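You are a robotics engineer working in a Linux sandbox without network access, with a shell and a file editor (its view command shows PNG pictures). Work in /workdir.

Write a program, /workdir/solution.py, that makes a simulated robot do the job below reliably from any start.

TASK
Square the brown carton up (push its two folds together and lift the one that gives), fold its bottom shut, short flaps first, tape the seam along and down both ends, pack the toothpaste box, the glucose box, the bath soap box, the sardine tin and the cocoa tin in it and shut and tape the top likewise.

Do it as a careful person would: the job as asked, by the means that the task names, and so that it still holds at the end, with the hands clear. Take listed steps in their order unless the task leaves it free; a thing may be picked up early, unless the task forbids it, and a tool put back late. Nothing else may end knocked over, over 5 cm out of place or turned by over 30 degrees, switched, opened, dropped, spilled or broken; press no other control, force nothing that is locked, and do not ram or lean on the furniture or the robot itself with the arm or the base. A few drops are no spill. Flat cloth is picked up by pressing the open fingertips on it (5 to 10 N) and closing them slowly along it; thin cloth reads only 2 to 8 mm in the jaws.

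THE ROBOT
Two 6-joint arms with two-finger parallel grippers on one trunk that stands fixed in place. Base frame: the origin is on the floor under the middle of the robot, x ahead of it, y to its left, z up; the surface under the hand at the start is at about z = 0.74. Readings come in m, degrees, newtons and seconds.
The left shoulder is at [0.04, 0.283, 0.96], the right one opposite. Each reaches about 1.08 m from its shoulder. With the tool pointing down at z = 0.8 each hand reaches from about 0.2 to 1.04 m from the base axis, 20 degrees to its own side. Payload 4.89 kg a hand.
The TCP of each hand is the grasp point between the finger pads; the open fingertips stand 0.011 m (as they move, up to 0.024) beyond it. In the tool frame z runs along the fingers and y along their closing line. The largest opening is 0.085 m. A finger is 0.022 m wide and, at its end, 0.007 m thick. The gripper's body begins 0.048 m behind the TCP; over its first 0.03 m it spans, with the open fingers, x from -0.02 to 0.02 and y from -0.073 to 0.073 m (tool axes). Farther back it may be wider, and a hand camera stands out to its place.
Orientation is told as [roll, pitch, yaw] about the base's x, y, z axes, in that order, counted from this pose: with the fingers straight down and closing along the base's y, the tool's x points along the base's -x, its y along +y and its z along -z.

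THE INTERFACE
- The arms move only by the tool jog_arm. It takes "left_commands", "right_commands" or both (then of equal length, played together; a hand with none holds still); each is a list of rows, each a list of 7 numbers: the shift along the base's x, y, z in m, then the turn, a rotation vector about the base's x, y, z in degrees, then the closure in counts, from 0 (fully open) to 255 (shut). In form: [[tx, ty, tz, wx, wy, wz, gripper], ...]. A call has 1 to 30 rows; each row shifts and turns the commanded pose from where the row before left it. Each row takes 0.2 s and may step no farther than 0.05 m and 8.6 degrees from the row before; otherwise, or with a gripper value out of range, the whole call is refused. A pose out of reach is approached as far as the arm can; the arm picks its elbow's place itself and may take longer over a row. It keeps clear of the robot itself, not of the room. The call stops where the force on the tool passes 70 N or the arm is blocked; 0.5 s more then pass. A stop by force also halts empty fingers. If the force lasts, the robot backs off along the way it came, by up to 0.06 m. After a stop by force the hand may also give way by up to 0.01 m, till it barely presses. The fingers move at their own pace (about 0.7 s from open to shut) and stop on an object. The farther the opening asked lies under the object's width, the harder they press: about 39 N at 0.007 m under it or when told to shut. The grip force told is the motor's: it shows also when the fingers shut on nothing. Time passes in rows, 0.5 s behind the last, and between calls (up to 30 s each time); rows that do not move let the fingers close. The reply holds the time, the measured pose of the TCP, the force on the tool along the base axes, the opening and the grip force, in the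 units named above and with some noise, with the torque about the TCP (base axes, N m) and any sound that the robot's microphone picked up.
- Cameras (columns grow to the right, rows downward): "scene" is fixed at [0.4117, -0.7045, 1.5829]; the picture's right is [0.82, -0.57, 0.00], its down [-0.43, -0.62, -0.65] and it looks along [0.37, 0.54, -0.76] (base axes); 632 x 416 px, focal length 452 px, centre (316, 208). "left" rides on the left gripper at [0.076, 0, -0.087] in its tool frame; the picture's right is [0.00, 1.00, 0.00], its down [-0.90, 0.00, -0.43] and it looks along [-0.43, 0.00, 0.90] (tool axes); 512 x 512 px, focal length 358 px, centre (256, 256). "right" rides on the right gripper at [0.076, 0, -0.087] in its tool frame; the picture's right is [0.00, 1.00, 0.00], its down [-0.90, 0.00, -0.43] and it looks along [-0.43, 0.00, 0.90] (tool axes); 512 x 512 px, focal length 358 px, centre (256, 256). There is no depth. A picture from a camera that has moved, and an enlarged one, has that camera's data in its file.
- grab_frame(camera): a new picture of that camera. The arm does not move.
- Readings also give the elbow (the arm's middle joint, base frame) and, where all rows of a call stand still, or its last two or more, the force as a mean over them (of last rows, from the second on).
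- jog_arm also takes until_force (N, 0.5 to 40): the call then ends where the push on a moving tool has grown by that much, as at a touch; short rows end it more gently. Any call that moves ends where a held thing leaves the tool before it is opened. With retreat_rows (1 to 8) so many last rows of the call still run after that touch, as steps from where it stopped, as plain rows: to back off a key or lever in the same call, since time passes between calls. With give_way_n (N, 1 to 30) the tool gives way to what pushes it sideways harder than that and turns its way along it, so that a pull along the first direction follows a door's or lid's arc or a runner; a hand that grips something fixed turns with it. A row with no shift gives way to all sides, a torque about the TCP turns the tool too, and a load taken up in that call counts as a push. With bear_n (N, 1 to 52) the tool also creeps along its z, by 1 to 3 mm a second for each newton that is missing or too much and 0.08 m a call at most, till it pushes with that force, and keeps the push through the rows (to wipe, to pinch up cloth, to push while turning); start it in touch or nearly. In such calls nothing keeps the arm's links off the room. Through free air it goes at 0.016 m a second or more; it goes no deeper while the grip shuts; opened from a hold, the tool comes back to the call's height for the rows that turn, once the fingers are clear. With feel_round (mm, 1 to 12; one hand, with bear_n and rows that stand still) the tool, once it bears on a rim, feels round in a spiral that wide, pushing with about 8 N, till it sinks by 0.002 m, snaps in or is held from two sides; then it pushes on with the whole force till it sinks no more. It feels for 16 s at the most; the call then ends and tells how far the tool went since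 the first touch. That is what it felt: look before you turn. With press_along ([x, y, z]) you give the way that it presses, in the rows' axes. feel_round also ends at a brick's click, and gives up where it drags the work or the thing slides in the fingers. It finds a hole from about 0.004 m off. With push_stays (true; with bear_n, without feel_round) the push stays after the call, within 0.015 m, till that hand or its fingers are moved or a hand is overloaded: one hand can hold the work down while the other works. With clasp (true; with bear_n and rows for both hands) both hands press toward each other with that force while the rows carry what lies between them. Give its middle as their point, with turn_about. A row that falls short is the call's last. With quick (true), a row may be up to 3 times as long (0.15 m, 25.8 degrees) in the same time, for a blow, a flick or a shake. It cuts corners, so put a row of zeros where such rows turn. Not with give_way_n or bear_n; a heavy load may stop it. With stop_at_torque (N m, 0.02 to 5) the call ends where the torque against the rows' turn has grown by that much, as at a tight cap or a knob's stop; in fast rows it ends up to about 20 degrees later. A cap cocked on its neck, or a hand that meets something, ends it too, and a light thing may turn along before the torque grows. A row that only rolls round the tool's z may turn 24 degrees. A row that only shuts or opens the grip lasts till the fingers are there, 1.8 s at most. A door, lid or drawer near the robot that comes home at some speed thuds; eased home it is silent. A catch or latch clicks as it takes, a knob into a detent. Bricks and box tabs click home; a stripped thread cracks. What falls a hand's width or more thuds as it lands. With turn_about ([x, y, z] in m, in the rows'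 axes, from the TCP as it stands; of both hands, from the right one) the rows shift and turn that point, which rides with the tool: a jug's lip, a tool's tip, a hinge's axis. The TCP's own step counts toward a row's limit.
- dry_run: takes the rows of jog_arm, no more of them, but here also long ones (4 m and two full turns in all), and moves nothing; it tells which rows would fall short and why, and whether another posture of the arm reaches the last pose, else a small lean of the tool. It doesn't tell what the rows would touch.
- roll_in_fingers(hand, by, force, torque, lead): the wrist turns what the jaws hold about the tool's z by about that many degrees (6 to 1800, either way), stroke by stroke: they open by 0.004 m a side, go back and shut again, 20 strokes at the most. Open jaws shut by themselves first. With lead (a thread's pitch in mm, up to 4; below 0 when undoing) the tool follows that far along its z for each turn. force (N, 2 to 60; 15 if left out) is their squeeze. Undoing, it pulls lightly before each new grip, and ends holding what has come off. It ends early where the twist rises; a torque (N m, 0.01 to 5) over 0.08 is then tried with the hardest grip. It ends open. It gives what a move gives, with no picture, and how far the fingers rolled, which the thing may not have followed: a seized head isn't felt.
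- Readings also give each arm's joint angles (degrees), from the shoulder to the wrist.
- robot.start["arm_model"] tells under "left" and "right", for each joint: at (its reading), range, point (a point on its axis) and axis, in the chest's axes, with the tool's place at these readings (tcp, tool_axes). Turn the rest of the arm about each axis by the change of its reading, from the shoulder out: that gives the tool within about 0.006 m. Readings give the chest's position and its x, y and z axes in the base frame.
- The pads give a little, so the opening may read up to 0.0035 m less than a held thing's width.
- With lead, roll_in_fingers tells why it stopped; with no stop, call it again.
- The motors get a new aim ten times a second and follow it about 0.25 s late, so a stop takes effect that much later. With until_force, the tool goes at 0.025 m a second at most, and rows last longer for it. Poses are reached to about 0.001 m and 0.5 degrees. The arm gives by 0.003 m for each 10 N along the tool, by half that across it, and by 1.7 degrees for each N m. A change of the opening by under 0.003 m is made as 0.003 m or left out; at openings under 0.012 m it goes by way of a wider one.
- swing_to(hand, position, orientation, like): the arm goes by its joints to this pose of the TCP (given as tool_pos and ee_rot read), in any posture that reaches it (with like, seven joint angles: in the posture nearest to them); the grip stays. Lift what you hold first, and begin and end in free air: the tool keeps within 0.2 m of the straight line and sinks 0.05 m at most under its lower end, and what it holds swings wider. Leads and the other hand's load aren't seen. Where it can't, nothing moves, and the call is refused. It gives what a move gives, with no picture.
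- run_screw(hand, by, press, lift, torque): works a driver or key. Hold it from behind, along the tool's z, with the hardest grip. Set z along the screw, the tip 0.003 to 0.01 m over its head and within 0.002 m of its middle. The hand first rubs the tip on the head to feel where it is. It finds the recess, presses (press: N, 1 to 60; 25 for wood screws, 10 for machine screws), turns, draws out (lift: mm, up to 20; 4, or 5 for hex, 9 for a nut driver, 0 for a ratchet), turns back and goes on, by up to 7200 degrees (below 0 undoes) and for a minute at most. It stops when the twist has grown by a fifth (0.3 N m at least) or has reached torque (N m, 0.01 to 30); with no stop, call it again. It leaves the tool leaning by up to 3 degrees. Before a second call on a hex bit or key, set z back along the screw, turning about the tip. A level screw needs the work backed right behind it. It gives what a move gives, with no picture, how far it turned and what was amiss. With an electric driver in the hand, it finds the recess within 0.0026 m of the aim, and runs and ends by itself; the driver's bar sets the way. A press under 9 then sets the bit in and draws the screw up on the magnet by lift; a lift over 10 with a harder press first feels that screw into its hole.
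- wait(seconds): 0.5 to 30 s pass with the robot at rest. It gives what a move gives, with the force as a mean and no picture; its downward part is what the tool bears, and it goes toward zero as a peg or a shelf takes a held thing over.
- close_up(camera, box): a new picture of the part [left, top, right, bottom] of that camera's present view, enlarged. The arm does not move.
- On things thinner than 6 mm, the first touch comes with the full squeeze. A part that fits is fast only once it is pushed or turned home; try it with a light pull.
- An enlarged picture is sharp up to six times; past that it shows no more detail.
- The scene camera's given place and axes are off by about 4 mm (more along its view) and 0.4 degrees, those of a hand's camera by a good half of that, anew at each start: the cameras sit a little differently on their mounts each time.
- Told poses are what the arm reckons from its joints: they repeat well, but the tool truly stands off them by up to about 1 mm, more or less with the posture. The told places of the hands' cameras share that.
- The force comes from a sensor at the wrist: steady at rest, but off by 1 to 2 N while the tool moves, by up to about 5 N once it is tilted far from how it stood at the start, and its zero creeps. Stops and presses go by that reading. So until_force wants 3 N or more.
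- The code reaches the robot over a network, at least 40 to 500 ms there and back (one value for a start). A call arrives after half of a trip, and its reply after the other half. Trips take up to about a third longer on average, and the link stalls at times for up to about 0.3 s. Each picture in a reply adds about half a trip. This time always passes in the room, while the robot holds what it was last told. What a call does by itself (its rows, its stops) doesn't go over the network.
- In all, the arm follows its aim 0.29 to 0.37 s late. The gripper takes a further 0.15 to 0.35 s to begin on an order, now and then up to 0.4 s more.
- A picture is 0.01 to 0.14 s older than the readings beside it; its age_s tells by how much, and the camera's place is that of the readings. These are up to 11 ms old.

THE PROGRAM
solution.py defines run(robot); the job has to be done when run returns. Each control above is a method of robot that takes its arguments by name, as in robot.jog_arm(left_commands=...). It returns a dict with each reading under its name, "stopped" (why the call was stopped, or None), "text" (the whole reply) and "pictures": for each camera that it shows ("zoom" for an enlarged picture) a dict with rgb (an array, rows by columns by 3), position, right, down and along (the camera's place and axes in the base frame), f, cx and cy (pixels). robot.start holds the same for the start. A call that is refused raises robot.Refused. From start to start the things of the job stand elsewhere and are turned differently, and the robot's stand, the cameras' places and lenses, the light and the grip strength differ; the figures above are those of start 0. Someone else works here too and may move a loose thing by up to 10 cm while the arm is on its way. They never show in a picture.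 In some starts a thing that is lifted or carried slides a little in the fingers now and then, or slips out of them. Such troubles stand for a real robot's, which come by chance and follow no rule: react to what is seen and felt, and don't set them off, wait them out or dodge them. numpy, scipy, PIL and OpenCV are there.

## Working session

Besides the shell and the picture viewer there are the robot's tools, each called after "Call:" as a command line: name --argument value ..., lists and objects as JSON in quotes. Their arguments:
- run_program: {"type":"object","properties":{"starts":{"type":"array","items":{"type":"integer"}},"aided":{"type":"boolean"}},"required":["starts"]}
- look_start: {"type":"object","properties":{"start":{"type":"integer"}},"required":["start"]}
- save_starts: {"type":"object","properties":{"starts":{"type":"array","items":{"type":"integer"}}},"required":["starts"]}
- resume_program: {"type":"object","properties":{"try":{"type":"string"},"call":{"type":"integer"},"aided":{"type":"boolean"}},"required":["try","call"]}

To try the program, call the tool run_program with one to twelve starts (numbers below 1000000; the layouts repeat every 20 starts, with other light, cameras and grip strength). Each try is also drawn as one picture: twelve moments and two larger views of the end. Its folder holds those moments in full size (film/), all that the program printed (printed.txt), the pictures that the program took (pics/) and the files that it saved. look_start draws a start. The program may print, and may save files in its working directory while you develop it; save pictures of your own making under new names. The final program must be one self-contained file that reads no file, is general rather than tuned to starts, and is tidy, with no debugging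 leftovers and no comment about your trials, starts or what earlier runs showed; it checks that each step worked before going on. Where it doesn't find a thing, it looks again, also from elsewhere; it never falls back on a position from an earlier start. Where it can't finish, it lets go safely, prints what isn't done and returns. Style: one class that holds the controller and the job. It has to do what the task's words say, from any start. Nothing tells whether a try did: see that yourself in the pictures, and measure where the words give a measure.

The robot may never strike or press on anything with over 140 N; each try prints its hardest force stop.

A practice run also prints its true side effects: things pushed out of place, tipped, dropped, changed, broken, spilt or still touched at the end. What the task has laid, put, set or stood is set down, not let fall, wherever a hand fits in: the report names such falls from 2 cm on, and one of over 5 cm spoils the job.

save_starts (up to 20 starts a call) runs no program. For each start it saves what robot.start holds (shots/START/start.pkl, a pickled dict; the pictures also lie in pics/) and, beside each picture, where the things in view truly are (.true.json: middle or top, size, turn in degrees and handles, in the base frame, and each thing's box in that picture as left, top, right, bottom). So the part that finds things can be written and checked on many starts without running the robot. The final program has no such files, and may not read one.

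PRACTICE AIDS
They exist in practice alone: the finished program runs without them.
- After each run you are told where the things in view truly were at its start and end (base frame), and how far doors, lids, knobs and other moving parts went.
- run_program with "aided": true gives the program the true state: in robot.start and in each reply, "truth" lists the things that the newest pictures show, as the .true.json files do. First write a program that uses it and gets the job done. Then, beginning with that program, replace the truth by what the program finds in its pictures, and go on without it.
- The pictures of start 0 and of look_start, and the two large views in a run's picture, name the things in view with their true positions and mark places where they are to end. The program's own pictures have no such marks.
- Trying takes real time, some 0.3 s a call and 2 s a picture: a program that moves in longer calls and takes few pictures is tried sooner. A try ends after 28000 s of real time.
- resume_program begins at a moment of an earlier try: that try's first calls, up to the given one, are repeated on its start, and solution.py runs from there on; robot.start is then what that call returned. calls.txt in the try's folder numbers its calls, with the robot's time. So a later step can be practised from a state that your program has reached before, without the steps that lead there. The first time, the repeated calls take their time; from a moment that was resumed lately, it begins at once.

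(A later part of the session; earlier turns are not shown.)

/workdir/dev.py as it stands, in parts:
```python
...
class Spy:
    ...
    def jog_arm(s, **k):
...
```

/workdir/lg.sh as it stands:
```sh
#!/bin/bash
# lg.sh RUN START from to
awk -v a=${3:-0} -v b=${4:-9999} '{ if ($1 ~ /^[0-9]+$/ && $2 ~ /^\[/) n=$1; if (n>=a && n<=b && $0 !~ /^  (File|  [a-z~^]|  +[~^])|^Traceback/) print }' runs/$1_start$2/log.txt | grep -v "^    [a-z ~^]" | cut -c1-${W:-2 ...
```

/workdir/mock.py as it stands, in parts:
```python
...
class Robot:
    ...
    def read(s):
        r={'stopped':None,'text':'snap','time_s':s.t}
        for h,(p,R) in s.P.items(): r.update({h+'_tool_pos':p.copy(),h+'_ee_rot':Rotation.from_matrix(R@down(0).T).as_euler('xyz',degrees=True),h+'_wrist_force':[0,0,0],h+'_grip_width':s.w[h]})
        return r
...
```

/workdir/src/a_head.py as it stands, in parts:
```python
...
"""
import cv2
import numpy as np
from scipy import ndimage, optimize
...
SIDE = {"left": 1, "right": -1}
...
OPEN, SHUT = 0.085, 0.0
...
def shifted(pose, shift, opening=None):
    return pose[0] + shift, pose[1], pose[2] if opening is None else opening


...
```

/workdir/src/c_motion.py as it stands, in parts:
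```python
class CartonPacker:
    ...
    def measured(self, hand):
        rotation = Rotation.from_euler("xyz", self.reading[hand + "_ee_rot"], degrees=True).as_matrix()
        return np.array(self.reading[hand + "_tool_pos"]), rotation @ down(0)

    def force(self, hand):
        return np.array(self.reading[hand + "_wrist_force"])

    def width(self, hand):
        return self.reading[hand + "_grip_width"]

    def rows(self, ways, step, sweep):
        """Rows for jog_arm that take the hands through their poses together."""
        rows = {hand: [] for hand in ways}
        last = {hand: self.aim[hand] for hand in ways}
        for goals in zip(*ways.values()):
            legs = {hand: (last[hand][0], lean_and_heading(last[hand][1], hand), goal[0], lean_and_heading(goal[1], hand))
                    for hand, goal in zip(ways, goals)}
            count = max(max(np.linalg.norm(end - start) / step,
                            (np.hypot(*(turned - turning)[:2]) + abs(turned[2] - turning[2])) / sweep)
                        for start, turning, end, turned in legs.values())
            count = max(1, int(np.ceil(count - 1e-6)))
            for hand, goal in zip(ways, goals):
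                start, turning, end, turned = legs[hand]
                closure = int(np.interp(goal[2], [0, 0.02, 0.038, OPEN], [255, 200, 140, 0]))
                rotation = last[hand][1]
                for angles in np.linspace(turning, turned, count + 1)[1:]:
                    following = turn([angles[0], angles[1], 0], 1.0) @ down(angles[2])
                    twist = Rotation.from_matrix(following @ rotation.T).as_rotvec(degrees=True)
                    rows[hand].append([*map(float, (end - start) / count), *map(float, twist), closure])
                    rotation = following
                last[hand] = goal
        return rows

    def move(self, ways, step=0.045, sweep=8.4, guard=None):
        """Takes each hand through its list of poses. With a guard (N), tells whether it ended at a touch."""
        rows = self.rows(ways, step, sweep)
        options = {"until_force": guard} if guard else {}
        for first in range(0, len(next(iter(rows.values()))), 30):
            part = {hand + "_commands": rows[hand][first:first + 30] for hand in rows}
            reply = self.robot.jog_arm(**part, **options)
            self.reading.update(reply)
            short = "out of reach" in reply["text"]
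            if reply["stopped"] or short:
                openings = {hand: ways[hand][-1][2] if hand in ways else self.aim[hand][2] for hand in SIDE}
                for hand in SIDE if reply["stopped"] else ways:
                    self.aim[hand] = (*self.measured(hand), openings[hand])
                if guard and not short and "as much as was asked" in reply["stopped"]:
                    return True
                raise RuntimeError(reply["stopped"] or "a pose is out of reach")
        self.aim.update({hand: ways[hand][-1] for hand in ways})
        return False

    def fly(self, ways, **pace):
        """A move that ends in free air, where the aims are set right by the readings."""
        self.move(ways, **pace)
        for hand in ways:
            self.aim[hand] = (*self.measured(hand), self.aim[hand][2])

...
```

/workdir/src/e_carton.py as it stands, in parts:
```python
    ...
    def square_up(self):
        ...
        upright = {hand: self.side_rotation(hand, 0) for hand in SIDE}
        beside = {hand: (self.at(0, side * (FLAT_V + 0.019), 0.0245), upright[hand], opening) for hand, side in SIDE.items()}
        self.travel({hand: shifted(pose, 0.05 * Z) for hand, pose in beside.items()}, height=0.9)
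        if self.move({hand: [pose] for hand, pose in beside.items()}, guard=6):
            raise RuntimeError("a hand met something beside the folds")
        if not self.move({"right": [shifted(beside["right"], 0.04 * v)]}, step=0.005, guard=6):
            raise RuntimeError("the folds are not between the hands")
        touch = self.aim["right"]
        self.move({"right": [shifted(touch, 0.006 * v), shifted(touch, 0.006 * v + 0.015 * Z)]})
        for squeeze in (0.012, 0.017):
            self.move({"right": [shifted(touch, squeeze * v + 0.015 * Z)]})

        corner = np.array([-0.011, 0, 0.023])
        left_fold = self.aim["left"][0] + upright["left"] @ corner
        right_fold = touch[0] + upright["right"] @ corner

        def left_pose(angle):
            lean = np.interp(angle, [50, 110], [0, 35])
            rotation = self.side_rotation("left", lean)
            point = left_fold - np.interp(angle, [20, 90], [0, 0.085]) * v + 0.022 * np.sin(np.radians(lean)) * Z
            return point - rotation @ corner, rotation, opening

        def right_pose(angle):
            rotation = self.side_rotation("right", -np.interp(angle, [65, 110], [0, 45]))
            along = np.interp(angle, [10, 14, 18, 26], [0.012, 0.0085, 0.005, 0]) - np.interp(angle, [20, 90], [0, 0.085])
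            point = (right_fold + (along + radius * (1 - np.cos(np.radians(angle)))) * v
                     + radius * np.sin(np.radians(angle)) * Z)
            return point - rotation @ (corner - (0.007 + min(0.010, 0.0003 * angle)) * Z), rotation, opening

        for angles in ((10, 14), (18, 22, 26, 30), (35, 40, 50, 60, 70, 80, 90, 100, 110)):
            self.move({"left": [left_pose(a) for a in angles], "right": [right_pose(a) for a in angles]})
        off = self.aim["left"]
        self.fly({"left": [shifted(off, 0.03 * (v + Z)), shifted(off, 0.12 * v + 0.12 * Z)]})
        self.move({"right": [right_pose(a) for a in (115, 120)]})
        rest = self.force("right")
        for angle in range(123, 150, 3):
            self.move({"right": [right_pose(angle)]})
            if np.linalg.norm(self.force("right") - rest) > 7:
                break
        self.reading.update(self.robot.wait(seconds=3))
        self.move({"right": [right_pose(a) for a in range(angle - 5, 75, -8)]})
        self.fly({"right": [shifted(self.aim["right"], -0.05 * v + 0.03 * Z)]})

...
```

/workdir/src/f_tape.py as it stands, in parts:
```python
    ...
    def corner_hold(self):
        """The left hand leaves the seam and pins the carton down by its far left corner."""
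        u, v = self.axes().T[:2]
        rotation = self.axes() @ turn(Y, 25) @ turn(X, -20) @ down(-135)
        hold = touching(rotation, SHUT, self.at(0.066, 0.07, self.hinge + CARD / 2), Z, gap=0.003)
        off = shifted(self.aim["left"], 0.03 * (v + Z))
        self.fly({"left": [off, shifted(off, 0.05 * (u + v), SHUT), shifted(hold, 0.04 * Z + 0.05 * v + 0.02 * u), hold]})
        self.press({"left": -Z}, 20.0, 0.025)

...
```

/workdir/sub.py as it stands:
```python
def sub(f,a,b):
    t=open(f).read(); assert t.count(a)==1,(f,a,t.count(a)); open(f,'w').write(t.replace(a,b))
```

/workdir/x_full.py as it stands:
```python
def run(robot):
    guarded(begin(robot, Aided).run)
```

View /workdir/tmp/m.png

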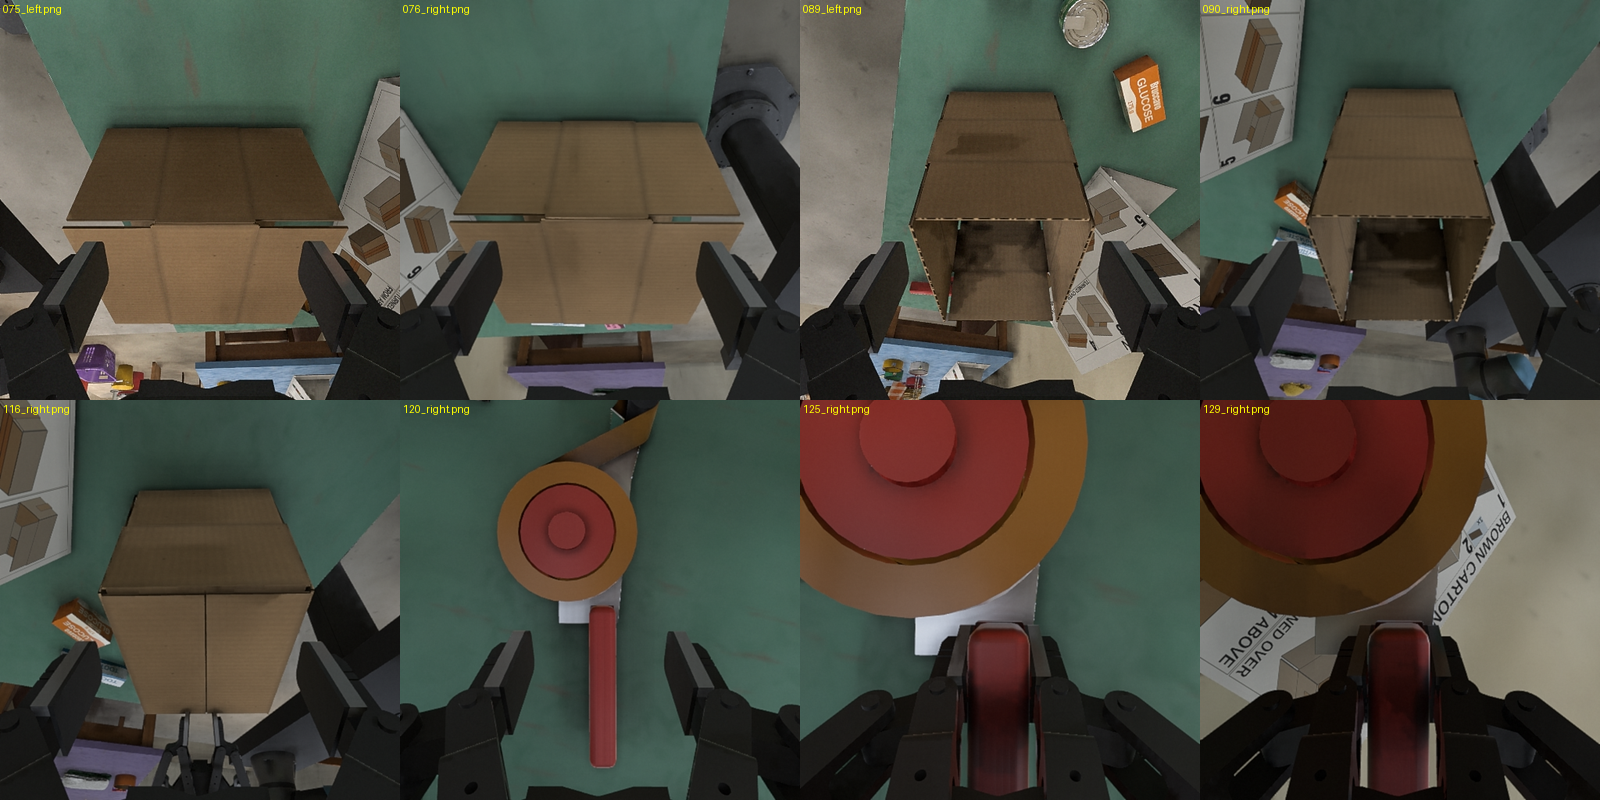

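```bash
cd /workdir; python3 - <<'EOF'
from sub import sub
sub('src/a_head.py','import cv2\n','import re\n\nimport cv2\n')
f='src/c_motion.py'
sub(f,'''        """Rows for jog_arm that take the hands through their poses together."""
        rows = {hand: [] for hand in ways}
''','''        """Rows for jog_arm that take the hands through their poses together, and the pose that each leads to."""
        rows, leads_to = {hand: [] for hand in ways}, []
''')
sub(f,"        for goals in zip(*ways.values()):","        for index, goals in enumerate(zip(*ways.values())):")
sub(f,'''            count = max(1, int(np.ceil(count - 1e-6)))
''','''            count = max(1, int(np.ceil(count - 1e-6)))
            leads_to += [index] * count
''')
sub(f,"        return rows\n","        return rows, leads_to\n")
t=open(f).read(); a=t.index("        rows = self.rows(ways, step, sweep)"); b=t.index("        self.aim.update({hand: ways[hand][-1]")
t=t[:a]+'''        rows, leads_to = self.rows(ways, step, sweep)
        options = {"until_force": guard} if guard else {}
        gripping = [hand for hand in SIDE if self.aim[hand][2] == SHUT and self.width(hand) > 0.0015]
        for first in range(0, len(leads_to), 30):
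            reply = self.robot.jog_arm(**{hand + "_commands": rows[hand][first:first + 30] for hand in rows}, **options)
            self.reading.update(reply)
            stop = reply["stopped"] or ""
            if not stop and "out of reach" not in reply["text"]:
                continue
            row = re.search(r"row (\\d+)", stop)
            index = leads_to[min(first + int(row[1]), len(leads_to)) - 1] if row else -1
            for hand in SIDE if stop else ways:
                self.aim[hand] = (*self.measured(hand), ways[hand][index][2] if hand in ways else self.aim[hand][2])
            if guard and "as much as was asked" in stop:
                return True
            if "left the tool" in stop and not any(hand + " hand" in stop for hand in gripping):
                return self.move({hand: way[index:] for hand, way in ways.items()}, step, sweep, guard)
            raise RuntimeError(stop or "a pose is out of reach")
'''+t[b:]
open(f,'w').write(t)

f='src/e_carton.py'
sub(f,'''        self.move({"right": [shifted(touch, 0.006 * v), shifted(touch, 0.006 * v + 0.015 * Z)]})
        for squeeze in (0.012, 0.017):
            self.move({"right": [shifted(touch, squeeze * v + 0.015 * Z)]})

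        corner = np.array([-0.011, 0, 0.023])
''','''        rest = self.force("right")
        corner = np.array([-0.011, 0, 0.023])
''')
sub(f,'''        for angles in ((10, 14), (18, 22, 26, 30), (35, 40, 50, 60, 70, 80, 90, 100, 110)):
            self.move({"left": [left_pose(a) for a in angles], "right": [right_pose(a) for a in angles]})
''','''        def swing(*angles):
            self.move({"left": [left_pose(a) for a in angles], "right": [right_pose(a) for a in angles]})

        self.move({"right": [shifted(touch, 0.006 * v), shifted(touch, 0.006 * v + 0.015 * Z)]})
        for squeeze in (0.024, 0.031):
            self.move({"right": [shifted(touch, squeeze * v + 0.015 * Z)] * 2}, step=0.004)
            swing(10, 14, 18, 22, 26, 30)
            if (rest - self.force("right")) @ v < 16:
                break
            swing(26, 22, 18, 14, 10)
        else:
            raise RuntimeError("the folds do not give")
        swing(35, 40, 50, 60, 70, 80, 90, 100, 110)
''')
sub(f,"for angle in range(123, 150, 3):","for angle in range(123, 150, 2):")
sub(f,"- rest) > 7:","- rest) > 5:")
sub('src/f_tape.py','''        self.fly({"left": [off, shifted(off, 0.05 * (u + v), SHUT), shifted''','''        self.fly({"left": [off, shifted(off, 0.05 * (u + v), SHUT), shifted''')
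sub('src/f_tape.py',"off = shifted(self.aim[\"left\"], 0.03 * (v + Z))","off = shifted(self.aim[\"left\"], 0.03 * (v + Z), 0.05)")
sub('src/f_tape.py','''[off, shifted(off, 0.05 * (u + v), SHUT), shifted''','''[shifted(off, -0.02 * (v + Z), self.aim["left"][2]), off, shifted(off, 0.03 * (u + v)),
                           shifted(off, 0.05 * (u + v), SHUT), shifted''')
EOF
./mk.sh x_full.py
```

```text
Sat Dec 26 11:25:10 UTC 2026
```

Call:
run_program --starts '[0,14,7,9]' --aided true

```text
start 0: the program ran to its end; ended at 668 s after 354 calls; force stops 0; side effects: none; picture: runs/022_start0/film.png
truly, at the start (base frame, m): brown carton middle [0.796, -0.198, 0.742], turned -94.0 degrees; toothpaste box middle [0.631, 0.265, 0.757], turned -163.0 degrees; brown carton inside top [0.751, -0.195, 0.828], turned -94.0 degrees; glucose box middle [0.604, 0.146, 0.76], turned 138.0 degrees; bath soap box middle [0.756, 0.022, 0.756], turned 104.0 degrees; sardine tin middle [0.952, 0.068, 0.753], turned 103.0 degrees; cocoa tin middle [0.582, -0.067, 0.762], turned -87.0 degrees; brown carton front bottom flap middle [0.702, -0.192, 0.742], turned to 0.0 degrees (shut 90.0, open 0.0); brown carton left bottom flap middle [0.708, -0.157, 0.749], turned to 0.0 degrees (shut 90.0, open 0.0); brown carton back bottom flap middle [0.69, -0.361, 0.752], turned to 0.0 degrees (shut 90.0, open 0.0); brown carton right bottom flap middle [0.691, -0.396, 0.745], turned to -0.0 degrees (shut 90.0, open 0.0); brown carton left wall middle [0.798, -0.163, 0.749], turned to 2.0 degrees (shut 90.0, open 0.0); brown carton back wall middle [0.784, -0.368, 0.752], turned to 178.0 degrees (shut 90.0, open 0.0)
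truly, at the end (base frame, m): brown carton middle [0.719, -0.122, 0.792], turned -69.0 degrees
truly, parts that move: brown carton front bottom flap turns from 90 (shut) to 0 (open) degrees: 0 at the start, 0 to 90.3 on the way, 90 at the end; brown carton left bottom flap turns from 90 (shut) to 0 (open) degrees: 0 at the start, 0 to 96.3 on the way, 89.7 at the end; brown carton back bottom flap turns from 90 (shut) to 0 (open) degrees: 0 at the start, -0.1 to 90.3 on the way, 90 at the end; brown carton right bottom flap turns from 90 (shut) to 0 (open) degrees: -0 at the start, -0 to 94.7 on the way, 89.7 at the end; brown carton left wall turns from 90 (shut) to 0 (open) degrees: 2 at the start, 2 to 135 on the way, 89.7 at the end; brown carton back wall turns from 90 (shut) to 0 (open) degrees: 178 at the start, 45 to 178 on the way, 90.3 at the end; brown carton left top flap turns from 90 (shut) to 0 (open) degrees: 0 at the start, 0 to 92.7 on the way, 89.9 at the end; brown carton front top flap turns from 90 (shut) to 0 (open) degrees: 0 at the start, 0 to 90.3 on the way, 90.2 at the end

start 14: the program ran to its end; ended at 265 s after 158 calls; force stops 0; side effects: none; picture: runs/022_start14/film.png
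truly, at the start (base frame, m): brown carton middle [0.584, -0.165, 0.742], turned -103.0 degrees; toothpaste box middle [0.846, 0.114, 0.757], turned -51.0 degrees; brown carton inside top [0.54, -0.155, 0.828], turned -103.0 degrees; glucose box middle [0.664, 0.054, 0.76], turned -87.0 degrees; bath soap box middle [0.566, 0.109, 0.756], turned 87.0 degrees; sardine tin middle [0.654, 0.213, 0.753], turned -69.0 degrees; cocoa tin middle [0.446, 0.071, 0.762], turned 60.0 degrees; brown carton back wall middle [0.547, -0.33, 0.752], turned to 178.0 degrees (shut 90.0, open 0.0); brown carton back bottom flap middle [0.455, -0.31, 0.752], turned to 0.0 degrees (shut 90.0, open 0.0); brown carton back top flap middle [0.638, -0.351, 0.752], turned to 0.0 degrees (shut 90.0, open 0.0); brown carton front bottom flap middle [0.492, -0.144, 0.742], turned to 0.0 degrees (shut 90.0, open 0.0); brown carton left wall middle [0.591, -0.13, 0.749], turned to 2.0 degrees (shut 90.0, open 0.0); brown carton front top flap middle [0.675, -0.185, 0.742], turned to 0.0 degrees (shut 90.0, open 0.0); brown carton left bottom flap middle [0.504, -0.111, 0.749], turned to 0.0 degrees (shut 90.0, open 0.0); brown carton left top flap middle [0.679, -0.15, 0.749], turned to 0.0 degrees (shut 90.0, open 0.0)
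truly, at the end (base frame, m): brown carton middle [0.642, -0.201, 0.792], turned -70.0 degrees; toothpaste box middle [0.846, 0.114, 0.757], turned -51.0 degrees; glucose box middle [0.664, 0.054, 0.76], turned -87.0 degrees; bath soap box middle [0.566, 0.109, 0.756], turned 87.0 degrees; sardine tin middle [0.653, 0.215, 0.763], turned -69.0 degrees; cocoa tin middle [0.446, 0.071, 0.762], turned 60.0 degrees; brown carton right top flap middle [0.602, -0.345, 0.882], turned to -0.0 degrees (shut 90.0, open 0.0); brown carton right wall middle [0.602, -0.345, 0.792], turned to 90.2 degrees (shut 90.0, open 0.0); red tape gun middle [0.743, -0.628, 0.769], turned 34.0 degrees; brown carton front top flap middle [0.642, -0.201, 0.886], turned to 0.7 degrees (shut 90.0, open 0.0); brown carton back top flap middle [0.479, -0.26, 0.886], turned to 1.2 degrees (shut 90.0, open 0.0); brown carton right bottom flap middle [0.588, -0.304, 0.745], turned to 89.8 degrees (shut 90.0, open 0.0); brown carton left top flap middle [0.518, -0.116, 0.882], turned to -0.0 degrees (shut 90.0, open 0.0); brown carton back wall middle [0.479, -0.26, 0.792], turned to 89.8 degrees (shut 90.0, open 0.0); brown carton left wall middle [0.518, -0.116, 0.792], turned to 90.2 degrees (shut 90.0, open 0.0); brown carton front bottom flap middle [0.601, -0.216, 0.742], turned to 90.1 degrees (shut 90.0, open 0.0)
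truly, parts that move: brown carton back wall turns from 90 (shut) to 0 (open) degrees: 178 at the start, 45 to 178 on the way, 89.8 at the end; brown carton back bottom flap turns from 90 (shut) to 0 (open) degrees: 0 at the start, -0.5 to 90.3 on the way, 90.1 at the end; brown carton back top flap turns from 90 (shut) to 0 (open) degrees: 0 at the start, 0 to 1.8 on the way, 1.2 at the end; brown carton front bottom flap turns from 90 (shut) to 0 (open) degrees: 0 at the start, 0 to 90.3 on the way, 90.1 at the end; brown carton left wall turns from 90 (shut) to 0 (open) degrees: 2 at the start, 2 to 135 on the way, 90.2 at the end; brown carton front top flap turns from 90 (shut) to 0 (open) degrees: 0 at the start, 0 to 1.3 on the way, 0.7 at the end; brown carton left bottom flap turns from 90 (shut) to 0 (open) degrees: 0 at the start, 0 to 93.9 on the way, 89.8 at the end; brown carton left top flap turns from 90 (shut) to 0 (open) degrees: 0 at the start, 0 to 0 on the way, -0 at the end
][2]))]})
    ~~~~~~~~~^^^^^^^^^^^^^^^^^^^^^^^^^^^^^^^^^^^^^^^^^^^^^^^^^^^^^^^^^^^^^^
  File "solution.py", line 396, in move
    raise RuntimeError(stop or "a pose is out of reach")
RuntimeError: stopped in row 4 (left hand): the held thing left the tool; the commanded pose is now the measured one

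start 7: the program ran to its end; ended at 384 s after 193 calls; force stops 0; side effects: sb cocoa on the floor; sb cocoa was dropped, not set down; picture: runs/022_start7/film.png
truly, at the start (base frame, m): brown carton middle [0.61, -0.265, 0.742], turned -90.0 degrees; toothpaste box middle [0.79, 0.049, 0.757], turned -100.0 degrees; brown carton inside top [0.565, -0.265, 0.828], turned -90.0 degrees; glucose box middle [0.561, -0.033, 0.76], turned 63.0 degrees; bath soap box middle [0.789, -0.092, 0.756], turned -105.0 degrees; sardine tin middle [0.673, 0.141, 0.753], turned 118.0 degrees; cocoa tin middle [0.467, 0.069, 0.762], turned 11.0 degrees; brown carton back bottom flap middle [0.516, -0.435, 0.752], turned to 0.0 degrees (shut 90.0, open 0.0); brown carton right bottom flap middle [0.52, -0.47, 0.745], turned to -0.0 degrees (shut 90.0, open 0.0); brown carton back wall middle [0.61, -0.435, 0.752], turned to 178.0 degrees (shut 90.0, open 0.0); brown carton front bottom flap middle [0.516, -0.265, 0.742], turned to 0.0 degrees (shut 90.0, open 0.0); brown carton left bottom flap middle [0.52, -0.23, 0.749], turned to 0.0 degrees (shut 90.0, open 0.0); brown carton back top flap middle [0.704, -0.435, 0.752], turned to 0.0 degrees (shut 90.0, open 0.0); brown carton left wall middle [0.61, -0.23, 0.749], turned to 2.0 degrees (shut 90.0, open 0.0); brown carton left top flap middle [0.7, -0.23, 0.749], turned to 0.0 degrees (shut 90.0, open 0.0); brown carton front top flap middle [0.704, -0.265, 0.742], turned to 0.0 degrees (shut 90.0, open 0.0)
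truly, at the end (base frame, m): brown carton middle [0.643, -0.202, 0.792], turned -70.0 degrees; glucose box middle [0.589, -0.249, 0.766], turned 20.0 degrees; bath soap box middle [0.789, -0.092, 0.756], turned -105.0 degrees; cocoa tin middle [0.305, 0.059, 0.042], turned 4.0 degrees; brown carton left top flap middle [0.52, -0.117, 0.882], turned to -0.0 degrees (shut 90.0, open 0.0); brown carton right top flap middle [0.603, -0.346, 0.882], turned to -0.0 degrees (shut 90.0, open 0.0); brown carton left wall middle [0.52, -0.117, 0.792], turned to 89.5 degrees (shut 90.0, open 0.0); brown carton right wall middle [0.603, -0.346, 0.792], turned to 89.5 degrees (shut 90.0, open 0.0); red tape gun middle [0.625, -0.698, 0.769], turned 11.0 degrees; brown carton left bottom flap middle [0.535, -0.158, 0.745], turned to 89.8 degrees (shut 90.0, open 0.0); brown carton front top flap middle [0.642, -0.202, 0.886], turned to 0.7 degrees (shut 90.0, open 0.0); brown carton back top flap middle [0.481, -0.262, 0.886], turned to 1.2 degrees (shut 90.0, open 0.0); brown carton right bottom flap middle [0.588, -0.306, 0.745], turned to 89.8 degrees (shut 90.0, open 0.0); brown carton back wall middle [0.48, -0.262, 0.792], turned to 90.5 degrees (shut 90.0, open 0.0); carton leaflet middle [0.969, -0.35, 0.873], turned -90.0 degrees
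truly, parts that move: brown carton back bottom flap turns from 90 (shut) to 0 (open) degrees: 0 at the start, -0.3 to 90.3 on the way, 90 at the end; brown carton right bottom flap turns from 90 (shut) to 0 (open) degrees: -0 at the start, -0 to 94 on the way, 89.8 at the end; brown carton back wall turns from 90 (shut) to 0 (open) degrees: 178 at the start, 45 to 178 on the way, 90.5 at the end; brown carton front bottom flap turns from 90 (shut) to 0 (open) degrees: 0 at the start, 0 to 90.3 on the way, 90.1 at the end; brown carton left bottom flap turns from 90 (shut) to 0 (open) degrees: 0 at the start, 0 to 96.1 on the way, 89.8 at the end; brown carton back top flap turns from 90 (shut) to 0 (open) degrees: 0 at the start, -0.8 to 1.3 on the way, 1.2 at the end; brown carton left wall turns from 90 (shut) to 0 (open) degrees: 2 at the start, 2 to 135 on the way, 89.5 at the end; brown carton left top flap turns from 90 (shut) to 0 (open) degrees: 0 at the start, 0 to 0 on the way, -0 at the end
][2]))]})
    ~~~~~~~~~^^^^^^^^^^^^^^^^^^^^^^^^^^^^^^^^^^^^^^^^^^^^^^^^^^^^^^^^^^^^^^
  File "solution.py", line 396, in move
    raise RuntimeError(stop or "a pose is out of reach")
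RuntimeError: stopped in row 4 (left hand): the held thing left the tool; the commanded pose is now the measured one

start 9: the program ran to its end; ended at 252 s after 149 calls; force stops 1, the hardest at 76 N; side effects: school gun is still touched; picture: runs/022_start9/film.png
truly, at the start (base frame, m): brown carton middle [0.566, -0.118, 0.742], turned -81.0 degrees; toothpaste box middle [0.529, 0.235, 0.757], turned -52.0 degrees; brown carton inside top [0.522, -0.126, 0.828], turned -81.0 degrees; glucose box middle [0.731, 0.033, 0.76], turned 16.0 degrees; bath soap box middle [0.596, 0.069, 0.756], turned -11.0 degrees; sardine tin middle [0.865, 0.173, 0.753], turned -117.0 degrees; cocoa tin middle [0.727, 0.286, 0.762], turned -174.0 degrees; brown carton back wall middle [0.593, -0.286, 0.752], turned to 178.0 degrees (shut 90.0, open 0.0); brown carton back top flap middle [0.686, -0.271, 0.752], turned to 0.0 degrees (shut 90.0, open 0.0); brown carton back bottom flap middle [0.501, -0.301, 0.752], turned to 0.0 degrees (shut 90.0, open 0.0); brown carton left wall middle [0.56, -0.084, 0.749], turned to 2.0 degrees (shut 90.0, open 0.0); brown carton front top flap middle [0.659, -0.103, 0.742], turned to 0.0 degrees (shut 90.0, open 0.0); brown carton left top flap middle [0.649, -0.069, 0.749], turned to 0.0 degrees (shut 90.0, open 0.0); brown carton front bottom flap middle [0.473, -0.134, 0.742], turned to 0.0 degrees (shut 90.0, open 0.0); brown carton left bottom flap middle [0.471, -0.098, 0.749], turned to 0.0 degrees (shut 90.0, open 0.0); red tape gun middle [0.691, -0.532, 0.769], turned 22.0 degrees
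truly, at the end (base frame, m): brown carton middle [0.563, -0.503, 0.876], turned -91.0 degrees; brown carton inside top [0.65, -0.504, 0.921], turned -91.0 degrees; glucose box middle [0.731, 0.033, 0.76], turned 16.0 degrees; bath soap box middle [0.657, 0.14, 0.756], turned -5.0 degrees; sardine tin middle [0.865, 0.173, 0.753], turned -117.0 degrees; cocoa tin middle [0.727, 0.286, 0.762], turned -174.0 degrees; brown carton right bottom flap middle [0.649, -0.583, 0.923], turned to 90.0 degrees (shut 90.0, open 0.0); red tape gun middle [0.695, -0.533, 0.957], turned 23.0 degrees; brown carton back bottom flap middle [0.694, -0.505, 0.927], turned to 90.3 degrees (shut 90.0, open 0.0); brown carton front bottom flap middle [0.606, -0.504, 0.933], turned to 82.2 degrees (shut 90.0, open 0.0); brown carton right wall middle [0.649, -0.626, 0.876], turned to 89.9 degrees (shut 90.0, open 0.0); brown carton back wall middle [0.737, -0.505, 0.876], turned to 90.1 degrees (shut 90.0, open 0.0); brown carton left bottom flap middle [0.651, -0.426, 0.923], turned to 90.0 degrees (shut 90.0, open 0.0); brown carton right top flap middle [0.648, -0.626, 0.786], turned to -0.0 degrees (shut 90.0, open 0.0); brown carton back top flap middle [0.732, -0.505, 0.783], turned to 6.3 degrees (shut 90.0, open 0.0); brown carton left wall middle [0.651, -0.383, 0.876], turned to 89.9 degrees (shut 90.0, open 0.0)
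truly, parts that move: brown carton back wall turns from 90 (shut) to 0 (open) degrees: 178 at the start, 45 to 178 on the way, 90.1 at the end; brown carton back top flap turns from 90 (shut) to 0 (open) degrees: 0 at the start, -0.7 to 6.3 on the way, 6.3 at the end; brown carton back bottom flap turns from 90 (shut) to 0 (open) degrees: 0 at the start, 0 to 90.3 on the way, 90.3 at the end; brown carton left wall turns from 90 (shut) to 0 (open) degrees: 2 at the start, 2 to 135 on the way, 89.9 at the end; brown carton front top flap turns from 90 (shut) to 0 (open) degrees: 0 at the start, 0 to 1.1 on the way, 1.1 at the end; brown carton left top flap turns from 90 (shut) to 0 (open) degrees: 0 at the start, 0 to 0 on the way, 0 at the end; brown carton front bottom flap turns from 90 (shut) to 0 (open) degrees: 0 at the start, 0 to 90.3 on the way, 82.2 at the end; brown carton left bottom flap turns from 90 (shut) to 0 (open) degrees: 0 at the start, 0 to 93.1 on the way, 90 at the end
^^^^^^^^^^^^^^^^^^^^^^^^^^^
  File "solution.py", line 396, in move
    raise RuntimeError(stop or "a pose is out of reach")
RuntimeError: stopped in row 7 (right hand): the force on the tool passed its limit at 76 N (the readings are from after the stop); the commanded pose is now the measured one
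```

View /workdir/runs/022_start0/film.png

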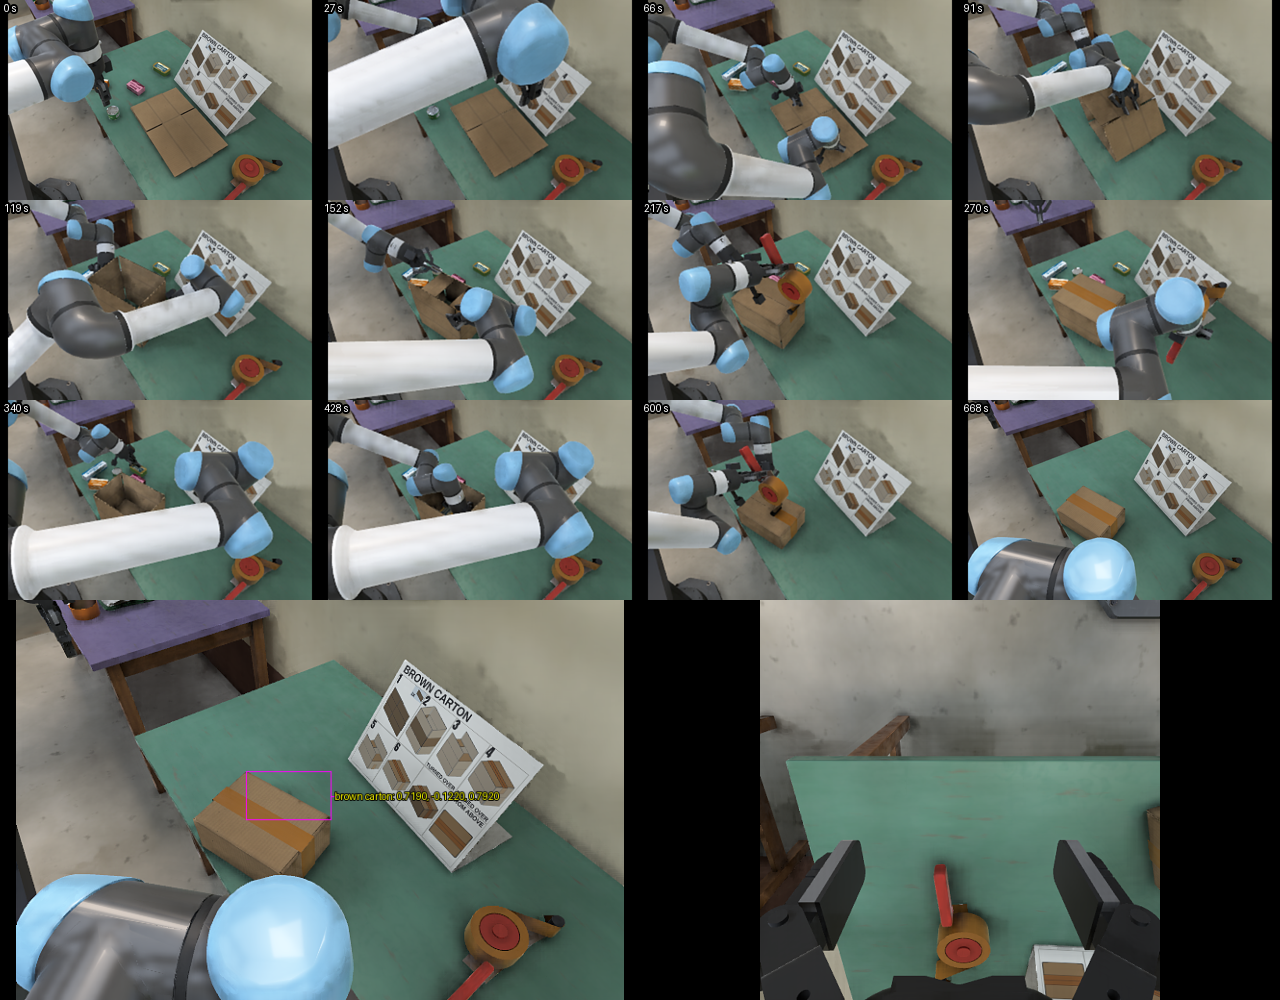

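```bash
cd /workdir; W=170 ./lg.sh 022 9 116; ./lg.sh 022 14 150; ./lg.sh 022 7 180
```

```text
116 [200] corner_hold:777 L(626,-98,958) F(0.2,0.4,0.7) w0 R(575,-168,1115) F(2.5,-0.8,5.4) w24 M0.83  bbf=90 C(505,-229,876)y21t90 fbf=53 lbf=90 rbf=90
117 [201] press:427 L(626,-98,955) F(0.0,0.1,3.6) w0 R(575,-168,1115) F(2.7,-0.4,5.0) w24 M0.87  bbf=90 C(505,-229,876)y21t90 fbf=53 lbf=90 rbf=90
118 [202] press:427 L(627,-98,954) F(-1.1,2.0,12.3) w0 R(575,-168,1115) F(3.1,-1.1,4.8) w24 M0.88  bbf=90 C(505,-229,876)y21t90 fbf=53 lbf=90 rbf=90
119 [203] press:427 L(627,-98,954) F(-2.0,3.2,17.5) w0 R(574,-167,1115) F(3.3,-1.0,4.8) w24 M0.87  bbf=90 C(505,-229,876)y21t90 fbf=53 lbf=90 rbf=90
120 [204] press:427 L(627,-98,954) F(-1.9,3.0,19.9) w0 R(574,-167,1115) F(3.5,-1.2,4.1) w24 M0.89  bbf=90 C(505,-229,876)y21t90 fbf=53 lbf=90 rbf=90
121 [205] roll:766 L(627,-98,954) F(-1.6,3.2,19.9) w0 R(564,-143,1115) F(2.9,-1.4,4.2) w24 M0.84  bbf=90 C(505,-229,876)y21t90 fbf=53 lbf=90 rbf=90
122 [206] roll:766 L(627,-98,954) F(-1.8,2.8,20.1) w0 R(554,-117,1115) F(3.6,-1.4,4.2) w24 M0.79  bbf=90 C(505,-229,876)y21t90 fbf=53 lbf=90 rbf=90
123 [208] roll:766 L(627,-98,954) F(-1.6,3.0,19.8) w0 R(545,-92,1115) F(3.2,-1.8,2.7) w24 M0.80  bbf=90 C(505,-229,876)y21t90 fbf=53 lbf=90 rbf=90
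124 [209] roll:766 L(627,-98,954) F(-1.1,2.9,20.0) w0 R(534,-67,1115) F(2.5,-2.5,3.6) w24 M0.90  bbf=90 C(506,-229,876)y21t90 fbf=53 lbf=90 rbf=90
125 [211] roll:766 L(628,-97,954) F(-0.3,4.2,19.4) w0 R(525,-43,1114) F(2.8,-6.2,1.2) w25 M0.76  bbf=90 btf=2 C(506,-228,876)y21t90 fbf=53 lbf=90 rbf=90
126 [214] tape_seam:807 L(628,-98,954) F(-0.7,3.5,19.3) w0 R(478,83,1023) F(2.7,-0.5,-7.1) w22 M0.20 ## the left forearm leant on something, up to 22 N bbf=90 btf=2 C(506
127 [215] tape_seam:809 L(628,-98,954) F(-0.9,3.4,19.4) w0 R(478,83,1016) F(2.7,0.3,-7.2) w22 M0.16  bbf=90 btf=2 C(506,-229,876)y21t90 fbf=53 lbf=90 rbf=90
128 [216] press:427 L(628,-98,954) F(-0.7,3.5,19.5) w0 R(479,82,1016) F(2.8,-0.3,-6.9) w22 M0.13  bbf=90 btf=2 C(506,-229,876)y21t90 fbf=53 lbf=90 rbf=90
129 [217] press:427 L(628,-98,954) F(-0.6,3.3,19.2) w0 R(479,80,1016) F(2.8,0.2,-7.1) w22 M0.15  bbf=90 btf=2 C(506,-229,876)y21t90 fbf=53 lbf=90 rbf=90
130 [218] press:427 L(628,-98,954) F(-0.8,3.2,19.2) w0 R(480,78,1016) F(3.1,-0.3,-6.8) w22 M0.12  bbf=90 btf=2 C(506,-229,876)y21t90 fbf=53 lbf=90 rbf=90
131 [219] press:427 L(628,-98,954) F(-0.6,3.0,18.9) w0 R(481,76,1016) F(2.8,-0.1,-6.9) w22 M0.14  bbf=90 btf=2 C(506,-229,876)y21t90 fbf=53 lbf=90 rbf=90
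132 [220] press:427 L(628,-98,954) F(-0.6,3.2,19.1) w0 R(482,74,1016) F(2.6,-0.1,-6.6) w22 M0.09  bbf=90 btf=2 C(506,-229,876)y21t90 fbf=53 lbf=90 rbf=90
133 [221] press:427 L(628,-98,954) F(-0.7,3.2,19.2) w0 R(482,72,1016) F(2.7,0.6,-7.3) w22 M0.16  bbf=90 btf=2 C(506,-229,876)y21t90 fbf=53 lbf=90 rbf=90
134 [222] press:427 L(628,-98,954) F(-0.7,2.8,19.3) w0 R(483,71,1016) F(1.3,2.9,-7.0) w22 M0.30  bbf=90 btf=2 C(506,-229,876)y21t90 fbf=53 lbf=90 rbf=90
135 [223] press:427 L(628,-98,954) F(-0.6,2.8,19.5) w0 R(483,71,1016) F(1.0,3.3,-7.0) w22 M0.37  bbf=90 btf=2 C(506,-229,876)y21t90 fbf=53 lbf=90 rbf=90
136 [224] press:427 L(628,-98,954) F(-0.5,2.9,19.3) w0 R(483,70,1016) F(1.3,3.1,-7.1) w22 M0.34  bbf=90 btf=2 C(506,-229,876)y21t90 fbf=53 lbf=90 rbf=90
137 [225] press:427 L(628,-98,954) F(-0.4,2.7,19.0) w0 R(483,69,1016) F(0.2,4.7,-7.0) w22 M0.45  bbf=90 btf=2 C(506,-229,876)y21t90 fbf=53 lbf=90 rbf=90
138 [226] roll:766 L(628,-98,954) F(1.3,1.5,18.2) w0 R(481,70,1005) F(-3.5,9.5,2.3) w22 M0.76  bbf=90 btf=2 C(509,-235,876)y21t90 fbf=53 lbf=90 lw=92 rbf=90
139 [228] roll:766 L(628,-99,955) F(0.2,0.1,19.9) w0 R(483,69,988) F(2.4,-0.6,-7.1) w22 M0.18  bbf=90 C(510,-238,876)y21t90 fbf=53 lbf=90 lw=92 rbf=90
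140 [229] roll:766 L(628,-99,955) F(0.8,-0.3,19.3) w0 R(484,68,974) F(1.4,3.1,-5.5) w22 M0.13  bbf=90 C(510,-238,876)y21t90 fbf=53 lbf=90 lw=92 rbf=90
141 [230] roll:766 L(628,-99,955) F(0.9,-0.5,19.2) w0 R(484,67,960) F(0.9,3.5,-5.5) w22 M0.27  bbf=90 C(510,-238,876)y21t90 fbf=53 lbf=90 lw=92 rbf=90
142 [233] tape_seam:815 L(628,-99,955) F(4.9,-2.4,19.7) w0 R(506,6,1027) F(-3.1,4.0,-7.8) w22 M0.45  bbf=90 btf=2 C(510,-238,876)y21t90 fbf=53 lbf=90 lw=92 rbf=90
143 [234] tape_seam:816 L(628,-99,955) F(1.3,0.2,17.9) w0 R(502,18,1042) F(-0.7,0.9,-9.8) w22 M0.43 ## the left forearm leant on something, up to 5 N bbf=90 C(510,-238,87
144 [236] tape_seam:818 L(629,-98,954) F(4.2,-1.0,16.8) w0 R(501,16,1069) F(-7.6,-1.2,-10.3) w22 M0.18 ## the left forearm leant on something, up to 13 N bbf=90 btf=2 C(5
145 [238] leave_seam:822 L(593,210,1085) F(0.0,0.4,0.6) w0 R(504,17,1071) F(3.1,-0.2,-5.6) w22 M0.26 ## the left forearm leant on something, up to 7 N bbf=53 C(512,-238,8
146 [242] leave_seam:823 R(668,-411,1151) F(3.1,0.4,-5.1) w22 M0.30  bbf=52 C(586,-480,876)y1t90 fbf=52 lbf=88 rbf=88
147 [249] return_gun:755 R(701,-584,1070) F(1.1,-0.5,-4.1) w22 M0.41  bbf=52 C(554,-503,876)y-1t90 fbf=52 lbf=88 rbf=88
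148 [250] return_gun:755 R(660,-562,1070) F(1.3,-0.1,-4.5) w22 M0.41  bbf=52 C(554,-503,876)y-1t90 fbf=52 lbf=88 rbf=88
149 [252] return_gun:757 R(664,-565,958) F(-1.0,1.3,5.8) w22 M0.56 STOP row 7 (right hand): the force on the tool passed its limit at 76  bbf=90 btf=6 C(563,-503,876)y-1t
RuntimeError: stopped in row 7 (right hand): the force on the tool passed its limit at 76 N (the readings are from after the stop); the commanded pose is now the measured

151 [253] third:1058 R(663,-513,1040) F(0.7,-0.4,0.8) w85  C(642,-201,792)y20t90 lbf=90
152 [256] approach_good:887 L(656,215,874) F(0.2,-0.5,1.1) w85  C(642,-201,792)y20t90 rbf=90
   thing sardine tin [  0.6545   0.2142 111.0314] (0,1,0) 1.00
154 [257] take_good:898 L(655,214,809) F(0.2,-0.6,0.6) w79  C(642,-201,792)y20t90 lbf=90
155 [260] take_good:899 L(655,215,766) F(1.0,-0.2,0.9) w79  C(642,-201,792)y20t90 lbf=90
156 [262] take_good:901 L(655,215,766) F(0.9,0.1,1.0) w56  C(642,-201,792)y20t90 lbf=90
157 [263] take_good:904 L(654,215,826) F(1.0,-0.2,-0.7) w56  C(642,-201,792)y20t90 lbf=90
158 [265] pack:958 L(654,215,986) F(0.5,-0.8,-0.3) w45 STOP row 4 (left hand): the held thing left the tool; the commanded p ## heard: thud C(642,-201,792)y20t90 fbf=90
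RuntimeError: stopped in row 4 (left hand): the held thing left the tool; the commanded pose is now the measured one

180 [352] pack:958 L(571,39,986) F(0.5,-0.2,-2.0) w50  C(643,-202,792)y20t90 fbf=90 lbf=90
   carton top [ 0.5612 -0.2318 20.    ] was [ 0.5612 -0.2318 20.    ]
183 [356] pack:961 L(590,-250,985) F(0.4,-0.2,-1.4) w50  C(643,-202,792)y20t90 fbf=90 rbf=90
184 [365] lower_good:908 L(591,-250,786) F(-0.1,-0.1,-0.5) w50 STOP row 5 (left hand): the force on the tool changed by as much as w  bbf=90 C(643,-202,792)y20t90 fbf=90 lbf=90 rbf=90
185 [367] lower_good:911 L(590,-251,786) F(0.5,0.1,0.3) w58  bbf=90 C(643,-202,792)y20t90 fbf=90 lbf=90 rbf=90
186 [369] pack:964 L(591,-250,986) F(0.7,0.2,0.1) w58  C(643,-202,792)y20t90 fbf=90 rbf=90
187 [374] approach_good:887 L(472,67,891) F(0.6,-0.3,0.0) w84  C(643,-202,792)y20t90 lbf=90
   thing cocoa tin [   0.4661    0.067  -158.2532] (-1,-2,0) 0.92
189 [375] take_good:898 L(466,66,826) F(0.8,-0.5,0.2) w76  bbf=90 C(643,-202,792)y20t90 fbf=90 lbf=90
190 [378] take_good:899 L(466,67,780) F(0.3,-0.3,-0.1) w76  bbf=90 C(643,-202,792)y20t90 fbf=90 lbf=90
191 [380] take_good:901 L(466,67,781) F(0.1,0.1,-0.1) w54  bbf=90 C(643,-202,792)y20t90 fbf=90 lbf=90
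192 [382] take_good:904 L(466,67,840) F(0.7,0.1,-1.6) w54  C(643,-202,792)y20t90 fbf=90 lbf=90
193 [384] pack:958 L(466,68,986) F(0.2,0.1,-0.6) w43 STOP row 4 (left hand): the held thing left the tool; the commanded p ## heard: thud C(643,-202,792)y20t90 lbf=90 rbf=90
RuntimeError: stopped in row 4 (left hand): the held thing left the tool; the commanded pose is now the measured one
```

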